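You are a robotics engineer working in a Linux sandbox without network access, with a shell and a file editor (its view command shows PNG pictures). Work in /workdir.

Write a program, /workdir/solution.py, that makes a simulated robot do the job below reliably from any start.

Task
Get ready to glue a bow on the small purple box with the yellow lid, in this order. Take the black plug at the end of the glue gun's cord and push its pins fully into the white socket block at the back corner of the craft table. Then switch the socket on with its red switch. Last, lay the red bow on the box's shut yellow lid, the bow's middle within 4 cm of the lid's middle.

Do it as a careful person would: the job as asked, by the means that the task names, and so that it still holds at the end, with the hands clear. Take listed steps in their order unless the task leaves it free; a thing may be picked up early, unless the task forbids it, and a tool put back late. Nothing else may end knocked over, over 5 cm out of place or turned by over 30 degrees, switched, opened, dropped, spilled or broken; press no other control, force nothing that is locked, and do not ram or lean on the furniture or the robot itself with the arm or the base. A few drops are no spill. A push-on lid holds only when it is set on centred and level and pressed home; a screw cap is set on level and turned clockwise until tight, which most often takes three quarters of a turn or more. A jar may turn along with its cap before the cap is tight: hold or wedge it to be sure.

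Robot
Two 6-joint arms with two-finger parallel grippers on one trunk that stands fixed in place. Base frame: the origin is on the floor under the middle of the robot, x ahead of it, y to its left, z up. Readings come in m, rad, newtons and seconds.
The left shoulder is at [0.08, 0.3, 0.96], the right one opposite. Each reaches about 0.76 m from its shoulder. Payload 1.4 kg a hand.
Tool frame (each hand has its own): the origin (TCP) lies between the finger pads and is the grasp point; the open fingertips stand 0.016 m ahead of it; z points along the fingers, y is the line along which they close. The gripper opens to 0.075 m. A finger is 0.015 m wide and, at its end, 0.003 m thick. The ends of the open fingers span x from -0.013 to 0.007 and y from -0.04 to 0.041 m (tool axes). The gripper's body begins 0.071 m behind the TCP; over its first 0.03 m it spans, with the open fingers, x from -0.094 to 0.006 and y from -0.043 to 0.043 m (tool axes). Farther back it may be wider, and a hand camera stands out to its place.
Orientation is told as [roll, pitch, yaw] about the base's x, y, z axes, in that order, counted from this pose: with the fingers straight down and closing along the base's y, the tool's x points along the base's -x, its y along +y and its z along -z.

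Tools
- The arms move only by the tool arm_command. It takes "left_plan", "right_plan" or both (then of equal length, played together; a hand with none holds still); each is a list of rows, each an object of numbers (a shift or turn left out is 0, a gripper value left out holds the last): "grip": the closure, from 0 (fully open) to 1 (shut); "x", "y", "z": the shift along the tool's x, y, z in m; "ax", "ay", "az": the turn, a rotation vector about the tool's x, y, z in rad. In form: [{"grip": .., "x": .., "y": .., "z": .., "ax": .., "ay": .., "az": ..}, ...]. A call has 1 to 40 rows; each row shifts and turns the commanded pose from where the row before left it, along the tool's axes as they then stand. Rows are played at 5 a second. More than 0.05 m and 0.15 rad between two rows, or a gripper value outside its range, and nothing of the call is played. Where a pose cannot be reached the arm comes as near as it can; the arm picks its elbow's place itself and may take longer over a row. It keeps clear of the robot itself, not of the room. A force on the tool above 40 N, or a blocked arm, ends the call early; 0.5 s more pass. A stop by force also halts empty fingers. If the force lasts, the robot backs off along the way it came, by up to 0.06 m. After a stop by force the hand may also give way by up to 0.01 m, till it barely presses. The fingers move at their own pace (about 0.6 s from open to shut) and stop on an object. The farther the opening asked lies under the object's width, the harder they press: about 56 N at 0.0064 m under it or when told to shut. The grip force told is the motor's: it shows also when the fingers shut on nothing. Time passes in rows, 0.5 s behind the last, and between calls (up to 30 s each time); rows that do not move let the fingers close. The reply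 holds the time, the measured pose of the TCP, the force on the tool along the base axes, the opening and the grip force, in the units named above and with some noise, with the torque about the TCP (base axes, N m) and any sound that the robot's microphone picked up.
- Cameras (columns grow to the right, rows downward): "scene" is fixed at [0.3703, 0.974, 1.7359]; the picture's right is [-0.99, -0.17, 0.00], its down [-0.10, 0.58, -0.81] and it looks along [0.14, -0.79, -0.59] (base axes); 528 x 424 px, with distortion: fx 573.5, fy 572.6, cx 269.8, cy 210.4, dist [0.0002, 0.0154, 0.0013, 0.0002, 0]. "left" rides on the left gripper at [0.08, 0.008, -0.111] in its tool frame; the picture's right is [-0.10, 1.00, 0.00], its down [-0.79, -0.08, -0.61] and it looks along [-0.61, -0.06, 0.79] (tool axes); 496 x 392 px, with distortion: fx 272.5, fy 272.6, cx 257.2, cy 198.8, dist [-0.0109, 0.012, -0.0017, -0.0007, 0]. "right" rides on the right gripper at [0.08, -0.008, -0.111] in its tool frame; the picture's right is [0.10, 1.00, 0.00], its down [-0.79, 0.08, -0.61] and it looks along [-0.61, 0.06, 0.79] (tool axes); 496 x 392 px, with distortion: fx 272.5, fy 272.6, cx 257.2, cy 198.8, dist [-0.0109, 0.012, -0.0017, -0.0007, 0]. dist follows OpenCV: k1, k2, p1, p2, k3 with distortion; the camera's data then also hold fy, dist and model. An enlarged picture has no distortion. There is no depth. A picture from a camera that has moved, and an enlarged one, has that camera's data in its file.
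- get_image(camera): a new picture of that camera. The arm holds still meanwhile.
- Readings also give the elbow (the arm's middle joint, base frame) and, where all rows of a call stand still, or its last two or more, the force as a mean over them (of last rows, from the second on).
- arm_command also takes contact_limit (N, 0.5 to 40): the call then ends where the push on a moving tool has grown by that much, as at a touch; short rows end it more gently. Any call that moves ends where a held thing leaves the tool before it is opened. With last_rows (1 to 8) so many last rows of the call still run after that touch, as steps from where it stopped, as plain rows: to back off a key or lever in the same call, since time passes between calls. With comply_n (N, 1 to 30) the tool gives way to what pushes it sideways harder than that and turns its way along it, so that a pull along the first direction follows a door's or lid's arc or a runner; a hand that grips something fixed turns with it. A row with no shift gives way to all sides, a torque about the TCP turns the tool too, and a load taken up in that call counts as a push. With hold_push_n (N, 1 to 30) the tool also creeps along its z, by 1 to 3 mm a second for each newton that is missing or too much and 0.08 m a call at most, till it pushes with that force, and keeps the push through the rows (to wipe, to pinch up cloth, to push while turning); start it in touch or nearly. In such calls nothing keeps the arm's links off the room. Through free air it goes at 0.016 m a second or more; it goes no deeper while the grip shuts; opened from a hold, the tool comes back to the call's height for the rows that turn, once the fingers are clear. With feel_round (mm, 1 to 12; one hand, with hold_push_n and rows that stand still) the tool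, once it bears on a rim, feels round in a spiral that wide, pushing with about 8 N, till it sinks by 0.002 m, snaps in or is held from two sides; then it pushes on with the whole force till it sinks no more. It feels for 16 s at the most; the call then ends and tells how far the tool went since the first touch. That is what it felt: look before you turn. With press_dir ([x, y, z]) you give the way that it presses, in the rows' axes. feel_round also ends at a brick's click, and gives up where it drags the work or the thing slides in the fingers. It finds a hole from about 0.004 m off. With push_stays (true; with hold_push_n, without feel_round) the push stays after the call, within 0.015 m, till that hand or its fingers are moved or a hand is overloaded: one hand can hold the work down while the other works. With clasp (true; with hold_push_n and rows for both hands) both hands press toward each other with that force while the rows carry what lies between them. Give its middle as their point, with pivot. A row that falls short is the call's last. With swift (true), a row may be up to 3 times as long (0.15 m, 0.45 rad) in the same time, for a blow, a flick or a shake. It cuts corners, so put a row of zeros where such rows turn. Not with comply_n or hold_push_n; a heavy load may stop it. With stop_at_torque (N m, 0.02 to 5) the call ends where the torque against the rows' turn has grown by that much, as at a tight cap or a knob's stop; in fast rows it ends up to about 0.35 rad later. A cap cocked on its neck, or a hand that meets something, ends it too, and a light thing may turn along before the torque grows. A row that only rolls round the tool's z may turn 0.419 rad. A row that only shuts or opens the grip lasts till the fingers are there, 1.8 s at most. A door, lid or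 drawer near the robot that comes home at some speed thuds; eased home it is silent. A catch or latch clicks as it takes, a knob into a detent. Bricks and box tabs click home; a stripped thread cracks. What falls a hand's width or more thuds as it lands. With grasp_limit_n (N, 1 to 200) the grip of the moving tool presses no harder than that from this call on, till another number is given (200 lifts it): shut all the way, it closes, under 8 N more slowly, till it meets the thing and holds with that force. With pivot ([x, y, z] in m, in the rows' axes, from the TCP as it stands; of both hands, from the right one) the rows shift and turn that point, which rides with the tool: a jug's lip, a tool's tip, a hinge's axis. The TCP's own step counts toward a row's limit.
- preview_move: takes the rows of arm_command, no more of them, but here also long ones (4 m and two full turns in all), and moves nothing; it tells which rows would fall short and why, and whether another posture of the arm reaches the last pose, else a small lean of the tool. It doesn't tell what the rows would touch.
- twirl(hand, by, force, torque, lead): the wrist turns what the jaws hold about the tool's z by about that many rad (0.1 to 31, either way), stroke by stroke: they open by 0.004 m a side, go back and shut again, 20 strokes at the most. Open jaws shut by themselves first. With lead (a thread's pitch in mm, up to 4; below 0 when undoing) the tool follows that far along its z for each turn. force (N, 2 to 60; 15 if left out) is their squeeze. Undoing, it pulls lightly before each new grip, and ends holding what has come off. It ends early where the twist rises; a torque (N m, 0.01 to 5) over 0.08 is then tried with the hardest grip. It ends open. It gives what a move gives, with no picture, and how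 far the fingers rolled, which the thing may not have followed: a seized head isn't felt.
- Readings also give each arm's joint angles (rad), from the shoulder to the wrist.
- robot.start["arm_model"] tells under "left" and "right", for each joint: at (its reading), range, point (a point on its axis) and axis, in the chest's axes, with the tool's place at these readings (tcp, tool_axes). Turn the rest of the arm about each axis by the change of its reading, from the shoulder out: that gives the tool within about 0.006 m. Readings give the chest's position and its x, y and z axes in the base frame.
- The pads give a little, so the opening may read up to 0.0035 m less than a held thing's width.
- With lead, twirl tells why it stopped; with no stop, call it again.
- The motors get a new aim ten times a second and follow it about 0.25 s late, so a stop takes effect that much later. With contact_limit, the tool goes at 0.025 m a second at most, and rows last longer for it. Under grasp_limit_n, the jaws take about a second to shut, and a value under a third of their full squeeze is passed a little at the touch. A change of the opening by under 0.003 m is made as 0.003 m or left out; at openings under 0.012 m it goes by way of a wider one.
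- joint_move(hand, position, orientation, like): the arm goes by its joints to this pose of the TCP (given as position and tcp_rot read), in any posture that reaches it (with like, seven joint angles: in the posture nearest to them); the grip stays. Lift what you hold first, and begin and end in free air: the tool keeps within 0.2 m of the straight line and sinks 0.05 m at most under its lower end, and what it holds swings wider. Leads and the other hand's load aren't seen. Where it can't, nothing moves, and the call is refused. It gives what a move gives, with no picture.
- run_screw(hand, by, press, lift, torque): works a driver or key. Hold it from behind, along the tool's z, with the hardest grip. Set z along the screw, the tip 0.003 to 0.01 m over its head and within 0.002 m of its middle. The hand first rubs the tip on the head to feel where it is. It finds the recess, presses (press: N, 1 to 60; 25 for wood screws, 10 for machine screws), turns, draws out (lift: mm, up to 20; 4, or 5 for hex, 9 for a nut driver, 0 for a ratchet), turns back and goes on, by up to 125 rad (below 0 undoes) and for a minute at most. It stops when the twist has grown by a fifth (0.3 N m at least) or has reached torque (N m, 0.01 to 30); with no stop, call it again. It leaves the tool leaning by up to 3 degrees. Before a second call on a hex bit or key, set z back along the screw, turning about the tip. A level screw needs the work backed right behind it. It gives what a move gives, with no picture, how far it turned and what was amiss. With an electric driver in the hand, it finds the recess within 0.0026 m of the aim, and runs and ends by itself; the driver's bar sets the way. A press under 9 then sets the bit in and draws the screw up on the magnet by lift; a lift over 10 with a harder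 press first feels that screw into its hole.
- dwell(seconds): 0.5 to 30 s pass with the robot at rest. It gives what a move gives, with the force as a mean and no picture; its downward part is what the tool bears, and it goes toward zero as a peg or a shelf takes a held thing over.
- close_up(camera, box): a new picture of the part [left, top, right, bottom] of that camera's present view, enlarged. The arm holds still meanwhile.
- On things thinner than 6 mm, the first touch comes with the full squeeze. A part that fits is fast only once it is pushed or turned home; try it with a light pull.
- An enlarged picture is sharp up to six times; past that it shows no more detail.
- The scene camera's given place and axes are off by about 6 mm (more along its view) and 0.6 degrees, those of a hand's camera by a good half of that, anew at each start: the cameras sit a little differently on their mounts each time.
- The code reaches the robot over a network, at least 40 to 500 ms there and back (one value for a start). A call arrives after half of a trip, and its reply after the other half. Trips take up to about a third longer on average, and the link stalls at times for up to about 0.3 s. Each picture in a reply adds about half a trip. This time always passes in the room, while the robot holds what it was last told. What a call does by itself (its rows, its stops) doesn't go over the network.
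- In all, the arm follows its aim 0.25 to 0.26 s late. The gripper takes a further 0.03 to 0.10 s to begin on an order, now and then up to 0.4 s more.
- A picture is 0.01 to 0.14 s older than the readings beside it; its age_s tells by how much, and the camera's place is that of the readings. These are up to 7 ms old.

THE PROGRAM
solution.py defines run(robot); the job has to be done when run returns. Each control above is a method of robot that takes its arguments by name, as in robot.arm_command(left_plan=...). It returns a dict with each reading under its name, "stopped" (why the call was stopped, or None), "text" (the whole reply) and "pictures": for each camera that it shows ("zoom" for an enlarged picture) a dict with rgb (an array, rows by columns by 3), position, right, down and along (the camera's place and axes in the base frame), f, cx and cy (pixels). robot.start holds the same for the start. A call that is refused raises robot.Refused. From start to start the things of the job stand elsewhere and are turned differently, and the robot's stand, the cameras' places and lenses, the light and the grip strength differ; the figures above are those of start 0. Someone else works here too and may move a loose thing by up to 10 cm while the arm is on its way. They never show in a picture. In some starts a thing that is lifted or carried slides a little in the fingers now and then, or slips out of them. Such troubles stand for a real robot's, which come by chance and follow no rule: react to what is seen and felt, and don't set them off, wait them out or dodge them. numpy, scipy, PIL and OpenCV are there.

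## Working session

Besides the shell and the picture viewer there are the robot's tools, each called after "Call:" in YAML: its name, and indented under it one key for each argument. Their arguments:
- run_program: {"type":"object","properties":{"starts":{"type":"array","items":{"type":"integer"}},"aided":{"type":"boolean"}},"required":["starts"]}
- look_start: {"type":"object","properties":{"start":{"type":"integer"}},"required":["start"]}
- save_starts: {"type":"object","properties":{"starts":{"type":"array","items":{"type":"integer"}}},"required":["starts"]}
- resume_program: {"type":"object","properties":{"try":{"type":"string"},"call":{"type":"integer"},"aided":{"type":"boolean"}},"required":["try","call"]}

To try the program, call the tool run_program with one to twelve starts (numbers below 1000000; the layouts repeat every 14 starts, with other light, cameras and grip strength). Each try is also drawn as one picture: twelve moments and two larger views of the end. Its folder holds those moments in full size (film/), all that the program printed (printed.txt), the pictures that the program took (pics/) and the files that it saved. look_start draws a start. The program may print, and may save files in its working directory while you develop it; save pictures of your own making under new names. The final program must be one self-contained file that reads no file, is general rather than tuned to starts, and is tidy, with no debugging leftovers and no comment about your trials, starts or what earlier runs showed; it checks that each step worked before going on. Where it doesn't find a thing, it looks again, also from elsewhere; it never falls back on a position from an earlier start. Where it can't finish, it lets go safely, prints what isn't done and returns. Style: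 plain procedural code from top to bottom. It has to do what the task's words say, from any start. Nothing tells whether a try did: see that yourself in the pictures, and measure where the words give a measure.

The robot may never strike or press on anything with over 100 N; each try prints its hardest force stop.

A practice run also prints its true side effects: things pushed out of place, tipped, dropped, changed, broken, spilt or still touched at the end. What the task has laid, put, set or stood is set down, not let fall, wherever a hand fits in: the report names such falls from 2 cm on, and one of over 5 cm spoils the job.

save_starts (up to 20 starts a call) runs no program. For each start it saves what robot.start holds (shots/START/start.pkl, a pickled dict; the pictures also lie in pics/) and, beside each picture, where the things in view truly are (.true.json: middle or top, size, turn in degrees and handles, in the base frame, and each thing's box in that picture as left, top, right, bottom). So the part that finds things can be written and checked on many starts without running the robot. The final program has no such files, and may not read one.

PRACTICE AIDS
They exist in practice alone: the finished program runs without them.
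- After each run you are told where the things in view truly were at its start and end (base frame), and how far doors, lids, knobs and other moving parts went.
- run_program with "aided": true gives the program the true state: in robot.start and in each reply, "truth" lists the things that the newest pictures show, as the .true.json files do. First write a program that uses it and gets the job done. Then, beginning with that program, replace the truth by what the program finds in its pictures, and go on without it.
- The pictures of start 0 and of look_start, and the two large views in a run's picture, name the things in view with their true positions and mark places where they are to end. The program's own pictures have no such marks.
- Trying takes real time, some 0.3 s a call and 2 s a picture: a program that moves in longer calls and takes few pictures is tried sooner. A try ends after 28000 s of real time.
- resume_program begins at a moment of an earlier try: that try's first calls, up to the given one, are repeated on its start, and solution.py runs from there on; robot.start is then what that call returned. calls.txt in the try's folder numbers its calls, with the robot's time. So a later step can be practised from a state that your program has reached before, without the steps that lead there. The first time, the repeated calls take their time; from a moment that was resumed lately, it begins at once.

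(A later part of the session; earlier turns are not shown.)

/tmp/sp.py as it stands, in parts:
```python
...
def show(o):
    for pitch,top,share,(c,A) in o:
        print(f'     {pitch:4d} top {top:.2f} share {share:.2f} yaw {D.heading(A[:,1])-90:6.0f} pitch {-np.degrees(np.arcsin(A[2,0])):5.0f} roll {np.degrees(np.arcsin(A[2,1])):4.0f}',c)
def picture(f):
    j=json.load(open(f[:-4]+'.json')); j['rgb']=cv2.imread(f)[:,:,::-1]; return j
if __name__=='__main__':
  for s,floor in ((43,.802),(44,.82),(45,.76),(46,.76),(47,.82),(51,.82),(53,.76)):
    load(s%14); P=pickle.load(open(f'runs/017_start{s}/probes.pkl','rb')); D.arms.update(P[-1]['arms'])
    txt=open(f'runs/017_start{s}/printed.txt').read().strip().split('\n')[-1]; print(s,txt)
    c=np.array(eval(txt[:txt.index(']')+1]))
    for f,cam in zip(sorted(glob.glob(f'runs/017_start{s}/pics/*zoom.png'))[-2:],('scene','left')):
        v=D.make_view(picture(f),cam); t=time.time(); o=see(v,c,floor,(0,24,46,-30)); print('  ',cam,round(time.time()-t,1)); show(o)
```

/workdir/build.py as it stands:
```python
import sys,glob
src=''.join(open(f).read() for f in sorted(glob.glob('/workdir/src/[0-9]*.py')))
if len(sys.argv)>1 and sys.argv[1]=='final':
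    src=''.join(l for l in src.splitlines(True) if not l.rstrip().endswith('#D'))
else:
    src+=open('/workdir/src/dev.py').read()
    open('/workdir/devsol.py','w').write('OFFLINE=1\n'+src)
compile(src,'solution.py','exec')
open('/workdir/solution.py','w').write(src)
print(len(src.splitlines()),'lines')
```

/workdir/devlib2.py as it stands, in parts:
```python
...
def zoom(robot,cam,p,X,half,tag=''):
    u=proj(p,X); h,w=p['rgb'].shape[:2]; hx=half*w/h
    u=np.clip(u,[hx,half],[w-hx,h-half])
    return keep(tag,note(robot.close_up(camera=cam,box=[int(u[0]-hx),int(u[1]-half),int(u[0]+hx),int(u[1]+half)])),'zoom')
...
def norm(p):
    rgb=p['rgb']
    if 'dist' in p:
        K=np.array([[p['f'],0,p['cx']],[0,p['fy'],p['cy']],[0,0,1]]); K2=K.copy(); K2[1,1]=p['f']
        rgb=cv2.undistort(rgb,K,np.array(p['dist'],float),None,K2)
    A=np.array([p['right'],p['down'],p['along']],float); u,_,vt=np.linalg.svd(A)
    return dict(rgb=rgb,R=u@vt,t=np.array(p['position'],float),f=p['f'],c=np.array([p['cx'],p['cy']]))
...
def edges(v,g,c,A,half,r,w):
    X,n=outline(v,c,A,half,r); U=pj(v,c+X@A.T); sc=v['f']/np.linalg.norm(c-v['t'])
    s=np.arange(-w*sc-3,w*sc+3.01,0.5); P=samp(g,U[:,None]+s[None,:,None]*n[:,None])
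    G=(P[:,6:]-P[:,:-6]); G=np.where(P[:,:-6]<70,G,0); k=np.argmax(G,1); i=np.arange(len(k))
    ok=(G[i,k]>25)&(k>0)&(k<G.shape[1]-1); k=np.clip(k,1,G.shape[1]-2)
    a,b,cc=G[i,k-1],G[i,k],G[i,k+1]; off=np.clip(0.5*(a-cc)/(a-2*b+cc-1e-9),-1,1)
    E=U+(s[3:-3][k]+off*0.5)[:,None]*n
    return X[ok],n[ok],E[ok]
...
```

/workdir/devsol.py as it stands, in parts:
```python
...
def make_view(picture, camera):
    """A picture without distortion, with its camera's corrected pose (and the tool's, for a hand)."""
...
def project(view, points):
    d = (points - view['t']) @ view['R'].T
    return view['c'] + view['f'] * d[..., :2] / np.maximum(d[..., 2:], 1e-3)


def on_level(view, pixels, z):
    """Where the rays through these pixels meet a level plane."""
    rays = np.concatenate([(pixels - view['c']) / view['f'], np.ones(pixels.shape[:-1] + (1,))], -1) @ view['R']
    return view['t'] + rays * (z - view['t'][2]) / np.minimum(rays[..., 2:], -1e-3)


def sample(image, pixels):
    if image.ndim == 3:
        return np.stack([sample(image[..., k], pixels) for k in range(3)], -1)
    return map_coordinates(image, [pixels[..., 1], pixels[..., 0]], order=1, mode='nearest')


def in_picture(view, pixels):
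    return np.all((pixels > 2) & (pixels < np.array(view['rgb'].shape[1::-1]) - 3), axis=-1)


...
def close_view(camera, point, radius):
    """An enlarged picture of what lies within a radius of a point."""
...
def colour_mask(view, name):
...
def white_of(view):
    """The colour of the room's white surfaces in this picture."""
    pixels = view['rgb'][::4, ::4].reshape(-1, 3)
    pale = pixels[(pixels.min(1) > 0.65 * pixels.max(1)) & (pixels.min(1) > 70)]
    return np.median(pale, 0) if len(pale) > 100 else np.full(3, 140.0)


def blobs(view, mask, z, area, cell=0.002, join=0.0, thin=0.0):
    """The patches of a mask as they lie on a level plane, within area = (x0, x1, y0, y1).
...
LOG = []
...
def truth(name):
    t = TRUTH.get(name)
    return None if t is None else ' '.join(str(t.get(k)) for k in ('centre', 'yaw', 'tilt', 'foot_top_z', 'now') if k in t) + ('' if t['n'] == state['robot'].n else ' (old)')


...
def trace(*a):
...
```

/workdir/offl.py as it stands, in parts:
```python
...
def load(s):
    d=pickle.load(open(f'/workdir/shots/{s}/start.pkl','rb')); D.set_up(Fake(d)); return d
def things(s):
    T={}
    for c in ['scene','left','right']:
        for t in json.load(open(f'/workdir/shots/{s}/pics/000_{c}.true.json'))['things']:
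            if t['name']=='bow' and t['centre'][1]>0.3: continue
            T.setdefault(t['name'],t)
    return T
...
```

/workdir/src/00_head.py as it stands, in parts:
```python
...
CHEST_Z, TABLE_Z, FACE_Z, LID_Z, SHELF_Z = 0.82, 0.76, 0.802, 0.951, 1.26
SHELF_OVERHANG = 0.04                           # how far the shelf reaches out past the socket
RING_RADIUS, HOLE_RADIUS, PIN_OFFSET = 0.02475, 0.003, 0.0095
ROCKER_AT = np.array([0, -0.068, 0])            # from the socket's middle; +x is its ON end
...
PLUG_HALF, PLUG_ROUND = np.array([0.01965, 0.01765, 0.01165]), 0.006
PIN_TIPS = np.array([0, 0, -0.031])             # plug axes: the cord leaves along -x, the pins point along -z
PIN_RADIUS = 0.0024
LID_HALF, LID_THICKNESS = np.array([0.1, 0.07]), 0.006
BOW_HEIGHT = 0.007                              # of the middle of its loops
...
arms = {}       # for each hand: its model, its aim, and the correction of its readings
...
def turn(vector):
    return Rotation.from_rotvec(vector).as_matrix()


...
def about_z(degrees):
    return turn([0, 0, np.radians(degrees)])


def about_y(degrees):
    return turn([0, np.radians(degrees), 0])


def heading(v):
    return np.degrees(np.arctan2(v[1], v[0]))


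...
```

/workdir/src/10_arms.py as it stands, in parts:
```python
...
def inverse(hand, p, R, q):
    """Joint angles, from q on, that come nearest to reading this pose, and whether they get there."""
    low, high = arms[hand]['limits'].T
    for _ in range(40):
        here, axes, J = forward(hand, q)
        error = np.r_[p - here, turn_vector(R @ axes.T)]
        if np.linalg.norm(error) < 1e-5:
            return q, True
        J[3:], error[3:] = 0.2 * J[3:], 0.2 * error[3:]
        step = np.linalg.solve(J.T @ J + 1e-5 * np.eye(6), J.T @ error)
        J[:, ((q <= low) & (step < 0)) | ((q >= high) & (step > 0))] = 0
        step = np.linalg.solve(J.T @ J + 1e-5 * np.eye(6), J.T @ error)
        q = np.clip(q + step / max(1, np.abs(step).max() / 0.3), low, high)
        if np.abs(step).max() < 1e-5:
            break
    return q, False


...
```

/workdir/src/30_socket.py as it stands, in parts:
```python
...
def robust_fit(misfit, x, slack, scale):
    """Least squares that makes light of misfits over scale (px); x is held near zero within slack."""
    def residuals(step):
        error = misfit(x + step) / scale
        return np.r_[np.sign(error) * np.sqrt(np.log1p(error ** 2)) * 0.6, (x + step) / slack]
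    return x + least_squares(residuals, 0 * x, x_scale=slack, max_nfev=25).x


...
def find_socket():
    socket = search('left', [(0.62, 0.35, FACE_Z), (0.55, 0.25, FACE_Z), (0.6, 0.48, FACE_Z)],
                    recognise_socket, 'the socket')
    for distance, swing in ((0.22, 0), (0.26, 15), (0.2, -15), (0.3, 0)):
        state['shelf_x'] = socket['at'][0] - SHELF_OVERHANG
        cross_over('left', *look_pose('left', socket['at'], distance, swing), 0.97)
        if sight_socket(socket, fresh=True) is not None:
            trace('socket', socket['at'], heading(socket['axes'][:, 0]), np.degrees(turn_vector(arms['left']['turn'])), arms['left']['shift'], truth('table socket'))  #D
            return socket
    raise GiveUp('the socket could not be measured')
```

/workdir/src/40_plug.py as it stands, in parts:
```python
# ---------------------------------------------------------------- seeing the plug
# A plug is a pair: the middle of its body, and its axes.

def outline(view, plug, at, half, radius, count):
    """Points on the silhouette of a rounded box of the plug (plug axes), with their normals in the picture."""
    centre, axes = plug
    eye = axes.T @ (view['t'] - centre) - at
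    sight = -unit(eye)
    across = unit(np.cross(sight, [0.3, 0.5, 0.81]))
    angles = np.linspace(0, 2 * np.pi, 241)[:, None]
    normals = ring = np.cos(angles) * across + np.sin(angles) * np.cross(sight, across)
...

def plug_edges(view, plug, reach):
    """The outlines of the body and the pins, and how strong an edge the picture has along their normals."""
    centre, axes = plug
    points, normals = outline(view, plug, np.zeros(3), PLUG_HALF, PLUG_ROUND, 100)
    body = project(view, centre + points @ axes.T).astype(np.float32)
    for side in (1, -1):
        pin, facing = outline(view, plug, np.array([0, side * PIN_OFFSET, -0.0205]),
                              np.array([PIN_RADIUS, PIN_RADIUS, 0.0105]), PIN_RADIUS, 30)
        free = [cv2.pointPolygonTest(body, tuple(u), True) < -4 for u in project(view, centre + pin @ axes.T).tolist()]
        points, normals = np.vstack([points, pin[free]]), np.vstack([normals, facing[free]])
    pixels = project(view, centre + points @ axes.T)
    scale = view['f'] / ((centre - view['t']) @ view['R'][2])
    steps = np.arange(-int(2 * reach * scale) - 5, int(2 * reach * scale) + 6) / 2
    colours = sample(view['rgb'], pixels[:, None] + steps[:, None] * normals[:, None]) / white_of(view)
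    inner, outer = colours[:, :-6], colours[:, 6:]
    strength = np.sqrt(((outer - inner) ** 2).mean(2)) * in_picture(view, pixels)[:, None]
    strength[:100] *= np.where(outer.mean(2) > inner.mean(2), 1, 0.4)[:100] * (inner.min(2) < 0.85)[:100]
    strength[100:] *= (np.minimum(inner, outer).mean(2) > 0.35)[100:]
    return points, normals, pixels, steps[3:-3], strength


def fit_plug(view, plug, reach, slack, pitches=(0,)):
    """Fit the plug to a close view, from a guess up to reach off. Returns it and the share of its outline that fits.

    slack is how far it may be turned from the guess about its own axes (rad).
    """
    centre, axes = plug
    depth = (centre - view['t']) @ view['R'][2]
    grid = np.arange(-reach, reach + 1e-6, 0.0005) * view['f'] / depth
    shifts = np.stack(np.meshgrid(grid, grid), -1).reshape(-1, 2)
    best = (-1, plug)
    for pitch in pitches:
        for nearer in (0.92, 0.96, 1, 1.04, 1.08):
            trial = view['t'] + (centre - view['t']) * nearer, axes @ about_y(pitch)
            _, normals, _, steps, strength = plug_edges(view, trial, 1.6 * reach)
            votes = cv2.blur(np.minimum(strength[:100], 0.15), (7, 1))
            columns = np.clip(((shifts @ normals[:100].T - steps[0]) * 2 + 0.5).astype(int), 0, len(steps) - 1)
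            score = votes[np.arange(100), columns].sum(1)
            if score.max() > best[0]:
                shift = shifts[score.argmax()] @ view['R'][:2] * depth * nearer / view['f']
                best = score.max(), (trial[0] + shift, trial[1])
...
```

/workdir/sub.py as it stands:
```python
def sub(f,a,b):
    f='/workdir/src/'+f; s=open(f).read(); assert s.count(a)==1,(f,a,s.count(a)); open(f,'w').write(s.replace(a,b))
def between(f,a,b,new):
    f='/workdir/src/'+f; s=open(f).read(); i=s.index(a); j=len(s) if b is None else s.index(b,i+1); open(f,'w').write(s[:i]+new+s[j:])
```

```bash
cd /workdir && cp -r src /tmp/src_ctx4 && python3 - <<'EOF'
from sub import *
sub('00_head.py','PIN_RADIUS = 0.0024\n','PIN_RADIUS, SLEEVE_RADIUS, SLEEVE_END = 0.0024, 0.0052, -0.032\n')
sub('00_head.py','SHELF_OVERHANG = 0.04                           # how far the shelf reaches out past the socket\n',
 '''SHELF_EDGE, CHEST_EDGE = -0.04, -0.13           # x and y from the socket's middle
BLOCK_AT, BLOCK_HALF = np.array([0, -0.026]), np.array([0.042, 0.068])
''')
sub('30_socket.py',"socket['at'][0] - SHELF_OVERHANG","socket['at'][0] + SHELF_EDGE")
sub('10_arms.py',"""        if np.linalg.norm(error) < 1e-5:
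            return q, True
""","""        miss = np.linalg.norm(error)
        if miss < 1e-5:
            break
""")
sub('10_arms.py',"""        if np.abs(step).max() < 1e-5:
            break
    return q, False
""","""        if np.abs(step).max() < 1e-6:
            break
    return q, miss < 0.001
""")
between('40_plug.py','def plug_edges(',None,'''def plug_edges(view, plug, reach):
    """The outlines of the body, pins and sleeve, and how strong an edge the picture has along their normals."""
    centre, axes = plug
    points, normals = outline(view, plug, np.zeros(3), PLUG_HALF, PLUG_ROUND, BODY_POINTS)
    body = project(view, centre + points @ axes.T).astype(np.float32)
    for at, half in ROD_PARTS:
        rod, facing = outline(view, plug, at, half, half.min(), 30)
        free = [cv2.pointPolygonTest(body, tuple(u), True) < -4 for u in project(view, centre + rod @ axes.T).tolist()]
        free &= rod[:, 0] > SLEEVE_END
        points, normals = np.vstack([points, rod[free]]), np.vstack([normals, facing[free]])
    pixels = project(view, centre + points @ axes.T)
    scale = view['f'] / ((centre - view['t']) @ view['R'][2])
    steps = np.arange(-int(2 * reach * scale) - 5, int(2 * reach * scale) + 6) / 2
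    colours = sample(view['rgb'], pixels[:, None] + steps[:, None] * normals[:, None]) / white_of(view)
    inner, outer = colours[:, :-6], colours[:, 6:]
    like_metal = np.minimum(inner, outer).mean(2) > 0.35
    like_black = np.where(outer.mean(2) > inner.mean(2), 1, 0.4) * (inner.min(2) < 0.85)
    on_pin = (np.arange(len(points)) >= BODY_POINTS) & (points[:, 0] > -0.01)
    strength = np.sqrt(((outer - inner) ** 2).mean(2)) * np.where(on_pin[:, None], like_metal, like_black)
    return points, normals, pixels, steps[3:-3], strength * in_picture(view, pixels)[:, None]


def shift_plug(view, plug, reach):
    """Where, up to reach across the view and a little nearer or farther, the body's outline meets most edges."""
    centre, axes = plug
    depth = (centre - view['t']) @ view['R'][2]
    grid = np.arange(-reach, reach + 1e-6, 0.0005) * view['f'] / depth
    shifts = np.stack(np.meshgrid(grid, grid), -1).reshape(-1, 2)
    places = []
    for nearer in (0.92, 0.96, 1, 1.04, 1.08):
        trial = view['t'] + (centre - view['t']) * nearer
        _, normals, _, steps, strength = plug_edges(view, (trial, axes), 1.6 * reach)
        votes = cv2.blur(np.minimum(strength[:BODY_POINTS], 0.15), (7, 1))
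        columns = np.clip(((shifts @ normals[:BODY_POINTS].T - steps[0]) * 2 + 0.5).astype(int), 0, len(steps) - 1)
        score = votes[np.arange(BODY_POINTS), columns].sum(1)
        places.append((score.max(), trial + shifts[score.argmax()] @ view['R'][:2] * depth * nearer / view['f']))
    return max(places, key=lambda place: place[0])[1]


def settle_plug(view, plug, slack):
    """Draw the outline onto the edges near it. Returns the plug, the share of the body's outline that fits, and a merit.

    The body alone looks much the same in several poses, so the merit counts the pins' tips and the sleeve too.
    """
    (centre, axes), x = plug, np.zeros(6)
    scale = view['f'] / ((centre - view['t']) @ view['R'][2])
    for near in (0.0025, 0.0015, 0.001, 0.0005, 0.0004)[int(max(slack) < 0.15):]:
        points, normals, pixels, steps, strength = plug_edges(view, (centre + x[:3], axes @ turn(x[3:])), near)
        peak = np.clip(strength.argmax(1), 1, len(steps) - 2)
        before, top, after = (strength[np.arange(len(peak)), peak + k] for k in (-1, 0, 1))
        good = (top > 0.035) & (top >= before) & (top >= after)
        offset = steps[peak] + (before - after) / np.minimum(4 * (before - 2 * top + after), -1e-9)
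        seen = pixels + offset[:, None] * normals

        def misfit(x):
            return ((project(view, centre + x[:3] + points @ (axes @ turn(x[3:])).T) - seen) * normals).sum(1) * good

        x = robust_fit(misfit, x, np.r_[[0.01] * 3, slack], max(0.5, 0.4 * near * scale))
    fits = good & (np.abs(misfit(x)) < 1)
    marks = fits[(points[:, 2] < PIN_TIPS[2] + 0.004) | (points[:, 0] < -PLUG_HALF[0] - 0.001)]
    share = fits[:BODY_POINTS].mean()
    return (centre + x[:3], axes @ turn(x[3:])), share, share + 0.03 * (marks - 0.4).sum()


def fit_plug(view, guesses, reach, slack):
    """Fit the plug to a close view from guesses up to reach off. Returns the best, and the share of it that fits.

    slack is how far it may be turned from a guess about its own axes (rad).
    """
    fits = [settle_plug(view, (shift_plug(view, guess, reach), guess[1]), slack) for guess in guesses]
    return max(fits, key=lambda fit: fit[2])[:2]


def shape_guesses(view, near, floor, pitch):
    """The poses, resting on a floor at this pitch, in which the plug's shape best covers what is dark."""
    level = floor - (about_y(pitch) @ PIN_TIPS)[2]
    near = on_level(view, project(view, near), level)
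    scale = view['f'] / ((near - view['t']) @ view['R'][2])
    shrink = min(1, 1200 / scale)
    size = int(0.04 * scale * shrink)
    dark = np.pad(cv2.resize(colour_mask(view, 'black').astype(np.float32), None, fx=shrink, fy=shrink,
                             interpolation=cv2.INTER_AREA), size)
    covers, poses = [], []
    for yaw in range(0, 360, 10):
        axes, shape = about_z(yaw) @ about_y(pitch), np.zeros((2 * size + 1,) * 2, np.uint8)
        for at, half in ((np.zeros(3), PLUG_HALF), ROD_PARTS[-1]):
            polygon = project(view, near + outline(view, (near, axes), at, half, 0.005, 24)[0] @ axes.T)
            cv2.fillPoly(shape, [np.int32(((polygon - project(view, near)) * shrink + size) * 16)], 1, shift=4)
        border = cv2.dilate(shape, np.ones((int(0.006 * scale * shrink) | 1,) * 2)) - shape
        _, cover, _, pixel = cv2.minMaxLoc(cv2.matchTemplate(dark, np.float32(shape - 1.0 * border), cv2.TM_CCORR))
        covers.append(cover / shape.sum())
        poses.append((on_level(view, (np.array(pixel) + 0.5) / shrink - 0.5, level), axes))
    peaks = (covers >= np.roll(covers, 1)) & (covers >= np.roll(covers, -1)) & (np.array(covers) > 0.6)
    return [poses[i] for i in np.argsort(covers)[::-1] if peaks[i]][:4]


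def see_plug(view, near, socket):
    """The plug's pose from a close view: on its pins, or tipped onto either end. None if it doesn't show."""
    floor = ground(near, socket)
    guesses = [guess for pitch in (0, 45, -42) for guess in shape_guesses(view, near, floor, pitch)]
    if not guesses:
        return None
    (centre, axes), share = fit_plug(view, guesses, 0.004, [0.08, 0.12, 0.2])
    trace('see_plug', len(guesses), share, centre, heading(axes[:, 1]) - 90, -np.degrees(np.arcsin(axes[2, 0])), truth('glue gun plug'))  #D
    return (centre, axes) if share > 0.68 and abs(centre[2] - floor - 0.03) < 0.045 else None


def ground(points, socket):
    """The height of what lies under these points: the chest, the socket block or the table."""
    offsets = ((points - socket['at']) @ socket['axes'])[..., :2]
    on_block = np.all(np.abs(offsets - BLOCK_AT) < BLOCK_HALF, axis=-1)
    return np.where(offsets[..., 1] < CHEST_EDGE, CHEST_Z, np.where(on_block, FACE_Z, TABLE_Z))


def recognise_plug(view, socket):
    dark = colour_mask(view, 'black')
    for floor in (CHEST_Z, TABLE_Z, FACE_Z):
        found = [b for b in blobs(view, dark, floor + 0.028, (0.15, 0.8, -0.25, 0.6), join=0.004, thin=0.018)
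                 if 6e-4 < b['area'] < 4.5e-3 and ground(b['at'], socket) == floor]
        for blob in sorted(found, key=lambda b: abs(b['area'] - 1.9e-3))[:3]:
            plug = see_plug(close_view(view['camera'], blob['at'], 0.055), blob['at'], socket)
            if plug is not None:
                return plug
    return None


''')
sub('40_plug.py','''and its axes.

''','''and its axes.

BODY_POINTS = 100
ROD_PARTS = np.array([[(0, PIN_OFFSET, -0.0205), (PIN_RADIUS, PIN_RADIUS, 0.0105)],     # middles and half sizes
                      [(0, -PIN_OFFSET, -0.0205), (PIN_RADIUS, PIN_RADIUS, 0.0105)],
                      [(-0.025, 0, 0), (0.011, SLEEVE_RADIUS, SLEEVE_RADIUS)]])


''')
EOF
python3 build.py; cat > /tmp/sp3.py <<'EOF'
exec(open('/tmp/sp.py').read().split("if __name__")[0])
def tell(o,t):
    if o is None: return f'None {time.time()-t:.1f}s'
    c,A=o; return f"yaw {D.heading(A[:,1])-180:6.0f} pitch {-np.degrees(np.arcsin(A[2,0])):4.0f} roll {np.degrees(np.arcsin(A[2,1])):3.0f} {c} {time.time()-t:.1f}s"
for s in (43,44,45,46,47,51,53):
    load(s%14); P=pickle.load(open(f'runs/017_start{s}/probes.pkl','rb')); D.arms.update(P[-1]['arms'])
    sk=dict(at=np.array(things(s%14)['table socket']['centre']),axes=np.eye(3))
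    txt=open(f'runs/017_start{s}/printed.txt').read().strip().split('\n')[-1]; print(s,txt)
    c=np.array(eval(txt[:txt.index(']')+1]))
    for f,cam in zip(sorted(glob.glob(f'runs/017_start{s}/pics/*zoom.png'))[-2:],('scene','left')):
        v=D.make_view(picture(f),cam); t=time.time(); o=D.see_plug(v,c,sk); print('  ',cam,tell(o,t),D.LOG[-1][3:22])
EOF
python3 /tmp/sp3.py
```

```text
1331 lines
43 [0.638, 0.316, 0.817] -57.0 49 [0.788, 0.846]
   scene yaw    -57 pitch  -49 roll  -0 [0.631 0.302 0.832] 2.1s see_plug 12 0.930 [
   left None 2.1s see_plug 12 0.640 [
44 [0.442, 0.082, 0.836] -24.0 45 [0.807, 0.865]
   scene yaw    -24 pitch   46 roll   0 [0.449 0.084 0.854] 2.3s see_plug 12 0.920 [
   left yaw    -24 pitch   47 roll  -1 [0.448 0.074 0.845] 2.3s see_plug 10 0.920 [
45 [0.533, 0.294, 0.781] -24.0 1 [0.76, 0.803]
   scene yaw    -23 pitch   -3 roll  -1 [0.524 0.304 0.798] 2.3s see_plug 12 0.940 [
   left yaw   -207 pitch    2 roll   1 [0.535 0.291 0.793] 2.2s see_plug 12 0.930 [
46 [0.584, 0.35, 0.776] 71.0 45 [0.746, 0.806]
   scene None 1.6s see_plug 6 0.250 [0
   left yaw   -293 pitch   44 roll   4 [0.585 0.349 0.781] 2.6s see_plug 12 0.880 [
47 [0.519, 0.197, 0.839] 153.0 59 [0.806, 0.872]
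   scene None 2.4s see_plug 12 0.490 [
   left None 1.3s see_plug 6 0.400 [0
51 [0.397, 0.158, 0.836] 32.0 45 [0.807, 0.865]
   scene None 2.1s see_plug 12 0.390 [
   left yaw   -327 pitch   45 roll   3 [0.388 0.157 0.843] 2.1s see_plug 12 0.930 [
53 [0.474, 0.358, 0.776] 83.0 45 [0.747, 0.805]
   scene yaw    -97 pitch  -45 roll  -0 [0.476 0.363 0.795] 2.3s see_plug 11 0.920 [
   left yaw   -283 pitch   44 roll   3 [0.468 0.36  0.783] 2.3s see_plug 12 0.920 [
```

```bash
cd /workdir && cat > /tmp/sp4.py <<'EOF'
exec(open('/tmp/sp.py').read().split("if __name__")[0])
for s,k in ((45,1),(53,0),(43,1)):
    load(s%14); P=pickle.load(open(f'runs/017_start{s}/probes.pkl','rb')); D.arms.update(P[-1]['arms'])
    sk=dict(at=np.array(things(s%14)['table socket']['centre']),axes=np.eye(3))
    txt=open(f'runs/017_start{s}/printed.txt').read().strip().split('\n')[-1]; print(s,txt)
    c=np.array(eval(txt[:txt.index(']')+1]))
    f,cam=list(zip(sorted(glob.glob(f'runs/017_start{s}/pics/*zoom.png'))[-2:],('scene','left')))[k]
    v=D.make_view(picture(f),cam)
    for pitch in (0,45,-42):
        for g in D.shape_guesses(v,c,D.ground(c,sk),pitch):
            (cc,A),share,merit=D.settle_plug(v,(D.shift_plug(v,g,0.004),g[1]),[0.08,0.12,0.2])
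            (c2,A2),share2,merit2=D.settle_plug(v,(cc,A@D.about_z(180)),[0.08,0.12,0.2])
            print(f"  {pitch:4d} {D.heading(g[1][:,1])-180:5.0f} -> {D.heading(A[:,1])-180:5.0f} {-np.degrees(np.arcsin(A[2,0])):4.0f} share {share:.2f} merit {merit:.2f} | twin {share2:.2f} {merit2:.2f}")
EOF
python3 /tmp/sp4.py
```

```text
45 [0.533, 0.294, 0.781] -24.0 1 [0.76, 0.803]
     0   -20 ->   -27   -2 share 0.92 merit 0.85 | twin 0.93 0.89
     0  -290 ->  -295   -8 share 0.65 merit 0.54 | twin 0.65 0.46
     0  -220 ->  -207    2 share 0.93 merit 0.89 | twin 0.93 0.86
     0  -120 ->  -115    7 share 0.64 merit 0.47 | twin 0.63 0.46
    45  -120 ->  -118   47 share 0.43 merit 0.26 | twin 0.42 0.25
    45  -310 ->  -305   35 share 0.25 merit 0.12 | twin 0.30 0.26
    45   -70 ->   -69   51 share 0.25 merit 0.17 | twin 0.24 0.22
    45  -160 ->  -158   41 share 0.34 merit 0.19 | twin 0.37 0.23
   -42  -300 ->  -299  -47 share 0.43 merit 0.26 | twin 0.43 0.26
   -42  -340 ->  -341  -38 share 0.37 merit 0.19 | twin 0.52 0.30
   -42  -240 ->  -240  -45 share 0.19 merit 0.08 | twin 0.22 0.14
   -42  -130 ->  -125  -34 share 0.33 merit 0.17 | twin 0.28 0.15
53 [0.474, 0.358, 0.776] 83.0 45 [0.747, 0.805]
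     0  -310 ->  -309   -3 share 0.38 merit 0.28 | twin 0.42 0.25
     0     0 ->    -6    3 share 0.43 merit 0.33 | twin 0.46 0.35
     0  -170 ->  -170   -0 share 0.24 merit 0.13 | twin 0.21 0.13
    45  -280 ->  -277   45 share 0.92 merit 1.04 | twin 0.92 1.10
    45  -190 ->  -189   43 share 0.32 merit 0.18 | twin 0.31 0.20
    45     0 ->  -356   49 share 0.40 merit 0.29 | twin 0.41 0.31
    45  -110 ->   -97   44 share 0.43 merit 0.35 | twin 0.52 0.41
   -42   -90 ->   -97  -45 share 0.92 merit 1.10 | twin 0.92 1.04
   -42   -10 ->    -7  -44 share 0.50 merit 0.39 | twin 0.47 0.36
   -42  -180 ->  -177  -45 share 0.41 merit 0.30 | twin 0.41 0.29
   -42  -150 ->  -155  -45 share 0.18 merit 0.10 | twin 0.19 0.11
43 [0.638, 0.316, 0.817] -57.0 49 [0.788, 0.846]
     0  -280 ->  -277    9 share 0.25 merit 0.27 | twin 0.28 0.28
     0   -70 ->   -76   -6 share 0.56 merit 0.50 | twin 0.55 0.50
     0  -100 ->   -96    0 share 0.19 merit 0.15 | twin 0.21 0.13
     0   -50 ->   -61    6 share 0.33 merit 0.25 | twin 0.33 0.26
    45  -170 ->  -164   48 share 0.37 merit 0.29 | twin 0.44 0.39
    45   -60 ->   -66   41 share 0.63 merit 0.52 | twin 0.63 0.52
    45  -290 ->  -291   39 share 0.20 merit 0.08 | twin 0.18 0.04
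    45  -240 ->  -240   48 share 0.64 merit 0.59 | twin 0.60 0.53
   -42  -240 ->  -246  -41 share 0.63 merit 0.52 | twin 0.63 0.52
   -42  -340 ->  -347  -38 share 0.27 merit 0.16 | twin 0.26 0.15
   -42   -70 ->   -67  -45 share 0.65 merit 0.53 | twin 0.62 0.50
   -42  -190 ->  -184  -36 share 0.30 merit 0.20 | twin 0.36 0.20
```

```bash
cd /workdir && cat > /tmp/sl.py <<'EOF'
from offl import *
import glob
np.set_printoptions(precision=2,suppress=True,linewidth=200)
D.VERBOSE=False
for f in sorted(glob.glob('runs/018_*/probes.pkl')):
    P=pickle.load(open(f,'rb')); p=[p for p in P if p['fn']=='see_plug' and p['view']['camera']=='left' and p['out'] is not None]
    if not p: continue
    p=p[0]; v=dict(p['view'],rgb=p['view']['rgb'].astype(np.float32)); plug=p['out']
    pts,nm,px,steps,st=D.plug_edges(v,plug,0.002); sc=v['f']/((plug[0]-v['t'])@v['R'][2])
    m=(np.arange(len(pts))>=100)&(pts[:,0]<-0.01)
    print(f[5:-11], pts[m,0]*1000, steps[st[m].argmax(1)]/sc*1000)
EOF
python3 /tmp/sl.py
```

```text
018_start56 [-28.82 -30.86 -31.82 -30.3  -28.29 -26.27] [ 0.67  0.67 -0.5  -0.67 -0.67 -0.67]
018_start57 [-31.55 -31.53 -29.88 -27.71] [ 0.82 -0.68 -0.82 -0.68]
018_start58 [-31.46 -29.6  -27.69 -25.78 -22.18 -24.11 -26.04 -27.97 -29.91 -31.75] [-1.22 -1.22 -1.22 -1.22  1.49  1.49  1.49  1.49  1.49  1.63]
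018_start59 [-31.05 -29.16 -27.28 -25.39 -23.5  -21.62 -22.64 -24.55 -26.46 -28.37 -30.29] [-1.5  -1.37 -1.37 -1.37 -1.37 -1.37  1.64  1.78  1.78  1.78  1.78]
018_start61 [-22.67 -24.54 -26.4  -28.27 -30.13 -31.98 -31.29 -29.41 -27.51 -25.62 -23.72 -21.82] [-1.42 -1.42 -1.42 -1.42 -1.42 -1.42  1.77  1.77  1.59  1.59  1.59  1.59]
018_start63 [-24.44 -26.3  -28.15 -30.   -31.8  -31.24 -29.4  -27.54 -25.67 -23.81 -21.94] [-1.67 -1.67 -1.67 -1.67 -1.53  1.53  1.53  1.53  1.53  1.53  1.53]
018_start66 [-28.33 -30.42 -31.87 -30.95 -28.9  -26.82] [ 0.71  0.71  0.71 -0.35 -0.18 -0.35]
018_start69 [-31.1  -29.22 -27.35 -25.47 -23.59 -22.62 -24.52 -26.43 -28.33 -30.24] [-1.34 -1.34 -1.34 -1.34 -1.34  1.51  1.68  1.68  1.51  1.68]
```

```bash
cd /workdir && sed -i 's/\[(-0.025, 0, 0), (0.011, SLEEVE_RADIUS/[(-0.026, 0, -0.002), (0.012, SLEEVE_RADIUS/' src/40_plug.py && python3 build.py && python3 /tmp/sl.py && python3 /tmp/sp3.py
```

```text
1331 lines
018_start56 [-27.35 -29.51 -31.67 -30.08 -27.94 -25.8 ] [ 1.5   1.5   1.33 -1.33 -1.33 -1.33]
018_start57 [-28.24 -30.57 -31.88 -29.59 -27.29] [ 1.63  1.5  -1.9  -1.5  -1.36]
018_start58 [-30.82 -28.78 -26.74 -24.69 -23.09 -25.16 -27.23 -29.3  -31.36] [-2.17 -2.17 -2.17 -2.17 -0.54  1.36 -1.22 -1.09  2.04]
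018_start59 [-30.07 -28.05 -26.03 -24.01 -21.99 -21.81 -23.86 -25.91 -27.96 -30.  ] [-2.19 -2.19 -2.19 -2.19 -2.19  2.05  2.19  1.37 -2.19  1.23]
018_start61 [-23.4  -25.4  -27.4  -29.4  -31.39 -30.84 -28.81 -26.78 -24.75 -22.71] [-2.3 -2.3 -2.3 -2.3 -2.3  2.3  2.3  2.3  2.3  2.3]
018_start63 [-23.32 -25.3  -27.29 -29.28 -31.27 -30.83 -28.83 -26.83 -24.83 -22.83] [-2.23 -2.23 -0.84 -0.7  -0.14  2.23 -1.95  2.23  2.23  2.23]
018_start66 [-26.81 -29.02 -31.23 -30.75 -28.54 -26.34] [ 1.24  1.24  1.06 -0.88 -0.71 -0.71]
018_start69 [-30.26 -28.25 -26.24 -24.23 -22.22 -21.67 -23.71 -25.75 -27.79 -29.83 -31.87] [-2.19 -2.19 -2.19 -2.19 -2.19  2.19 -2.19  2.19  2.19  2.19  2.19]
43 [0.638, 0.316, 0.817] -57.0 49 [0.788, 0.846]
   scene yaw    -57 pitch  -49 roll  -0 [0.631 0.302 0.832] 2.3s see_plug 12 0.930 [
   left None 2.0s see_plug 12 0.640 [
44 [0.442, 0.082, 0.836] -24.0 45 [0.807, 0.865]
   scene yaw    -23 pitch   46 roll  -1 [0.45  0.082 0.85 ] 2.5s see_plug 12 0.790 [
   left yaw    -24 pitch   47 roll  -1 [0.448 0.074 0.845] 1.7s see_plug 10 0.920 [
45 [0.533, 0.294, 0.781] -24.0 1 [0.76, 0.803]
   scene yaw    -23 pitch   -3 roll  -1 [0.524 0.304 0.798] 2.0s see_plug 12 0.940 [
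   left yaw    -27 pitch   -2 roll  -1 [0.535 0.291 0.793] 2.4s see_plug 12 0.930 [
46 [0.584, 0.35, 0.776] 71.0 45 [0.746, 0.806]
   scene None 1.2s see_plug 6 0.240 [0
   left yaw   -112 pitch  -43 roll  -2 [0.585 0.349 0.782] 2.0s see_plug 11 0.910 [
47 [0.519, 0.197, 0.839] 153.0 59 [0.806, 0.872]
   scene None 2.1s see_plug 12 0.490 [
   left None 1.5s see_plug 8 0.400 [0
51 [0.397, 0.158, 0.836] 32.0 45 [0.807, 0.865]
   scene None 2.0s see_plug 12 0.350 [
   left yaw   -327 pitch   45 roll   2 [0.388 0.157 0.843] 2.2s see_plug 12 0.930 [
53 [0.474, 0.358, 0.776] 83.0 45 [0.747, 0.805]
   scene yaw    -97 pitch  -45 roll  -0 [0.476 0.363 0.795] 2.2s see_plug 12 0.920 [
   left yaw   -282 pitch   44 roll   2 [0.468 0.36  0.783] 2.0s see_plug 12 0.920 [
```

```bash
cd /workdir && sed -i 's/\[(-0.026, 0, -0.002)/[(-0.026, 0, 0.002)/' src/40_plug.py && python3 build.py && python3 /tmp/sl.py && python3 /tmp/sp3.py
```

```text
1331 lines
018_start56 [-29.66 -31.83 -30.04 -27.89] [-0.17  0.    0.    0.  ]
018_start57 [-31.77 -29.45] [0. 0.]
018_start58 [-30.71 -28.67 -26.63 -24.59 -23.19 -25.26 -27.32 -29.39 -31.46] [0.14 0.14 0.14 0.14 0.14 0.14 0.14 0.14 0.14]
018_start59 [-31.98 -29.96 -27.94 -25.92 -23.91 -21.89 -21.93 -23.97 -26.02 -28.06 -30.11] [0.   0.14 0.   0.14 0.   0.14 0.27 0.27 0.27 0.41 0.27]
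018_start61 [-23.4  -25.4  -27.4  -29.4  -31.39 -30.83 -28.8  -26.77 -24.75 -22.72] [0.18 0.18 0.18 0.   0.   0.18 0.18 0.18 0.18 0.18]
018_start63 [-23.33 -25.32 -27.3  -29.29 -31.28 -30.81 -28.81 -26.81 -24.81 -22.82] [-0.14  0.    0.    0.    0.   -0.14 -0.28 -0.14 -0.14 -0.14]
018_start66 [-31.33 -30.65 -28.44] [0.18 0.   0.18]
018_start69 [-30.08 -28.07 -26.06 -24.05 -22.05 -21.86 -23.9  -25.94 -27.98 -30.02] [0.   0.17 0.17 0.   0.17 0.   0.17 0.17 0.17 0.17]
43 [0.638, 0.316, 0.817] -57.0 49 [0.788, 0.846]
   scene yaw    -57 pitch  -49 roll  -0 [0.631 0.302 0.832] 2.1s see_plug 12 0.930 [
   left None 2.0s see_plug 12 0.640 [
44 [0.442, 0.082, 0.836] -24.0 45 [0.807, 0.865]
   scene yaw    -24 pitch   45 roll   0 [0.449 0.084 0.854] 2.1s see_plug 12 0.920 [
   left yaw    -24 pitch   47 roll  -1 [0.448 0.074 0.845] 1.8s see_plug 11 0.920 [
45 [0.533, 0.294, 0.781] -24.0 1 [0.76, 0.803]
   scene yaw    -23 pitch  -48 roll  -1 [0.524 0.305 0.796] 2.0s see_plug 12 0.940 [
   left yaw    -27 pitch   -2 roll  -1 [0.535 0.291 0.793] 2.1s see_plug 12 0.920 [
46 [0.584, 0.35, 0.776] 71.0 45 [0.746, 0.806]
   scene None 1.5s see_plug 7 0.250 [0
   left yaw   -292 pitch   43 roll   3 [0.585 0.349 0.782] 2.0s see_plug 11 0.900 [
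47 [0.519, 0.197, 0.839] 153.0 59 [0.806, 0.872]
   scene None 2.1s see_plug 12 0.490 [
   left None 1.4s see_plug 7 0.290 [0
51 [0.397, 0.158, 0.836] 32.0 45 [0.807, 0.865]
   scene None 1.9s see_plug 12 0.350 [
   left yaw   -326 pitch   45 roll   2 [0.388 0.157 0.843] 2.0s see_plug 12 0.930 [
53 [0.474, 0.358, 0.776] 83.0 45 [0.747, 0.805]
   scene yaw   -277 pitch   45 roll   0 [0.476 0.363 0.795] 1.8s see_plug 10 0.920 [
   left yaw   -282 pitch   43 roll   2 [0.467 0.36  0.783] 2.0s see_plug 12 0.910 [
```

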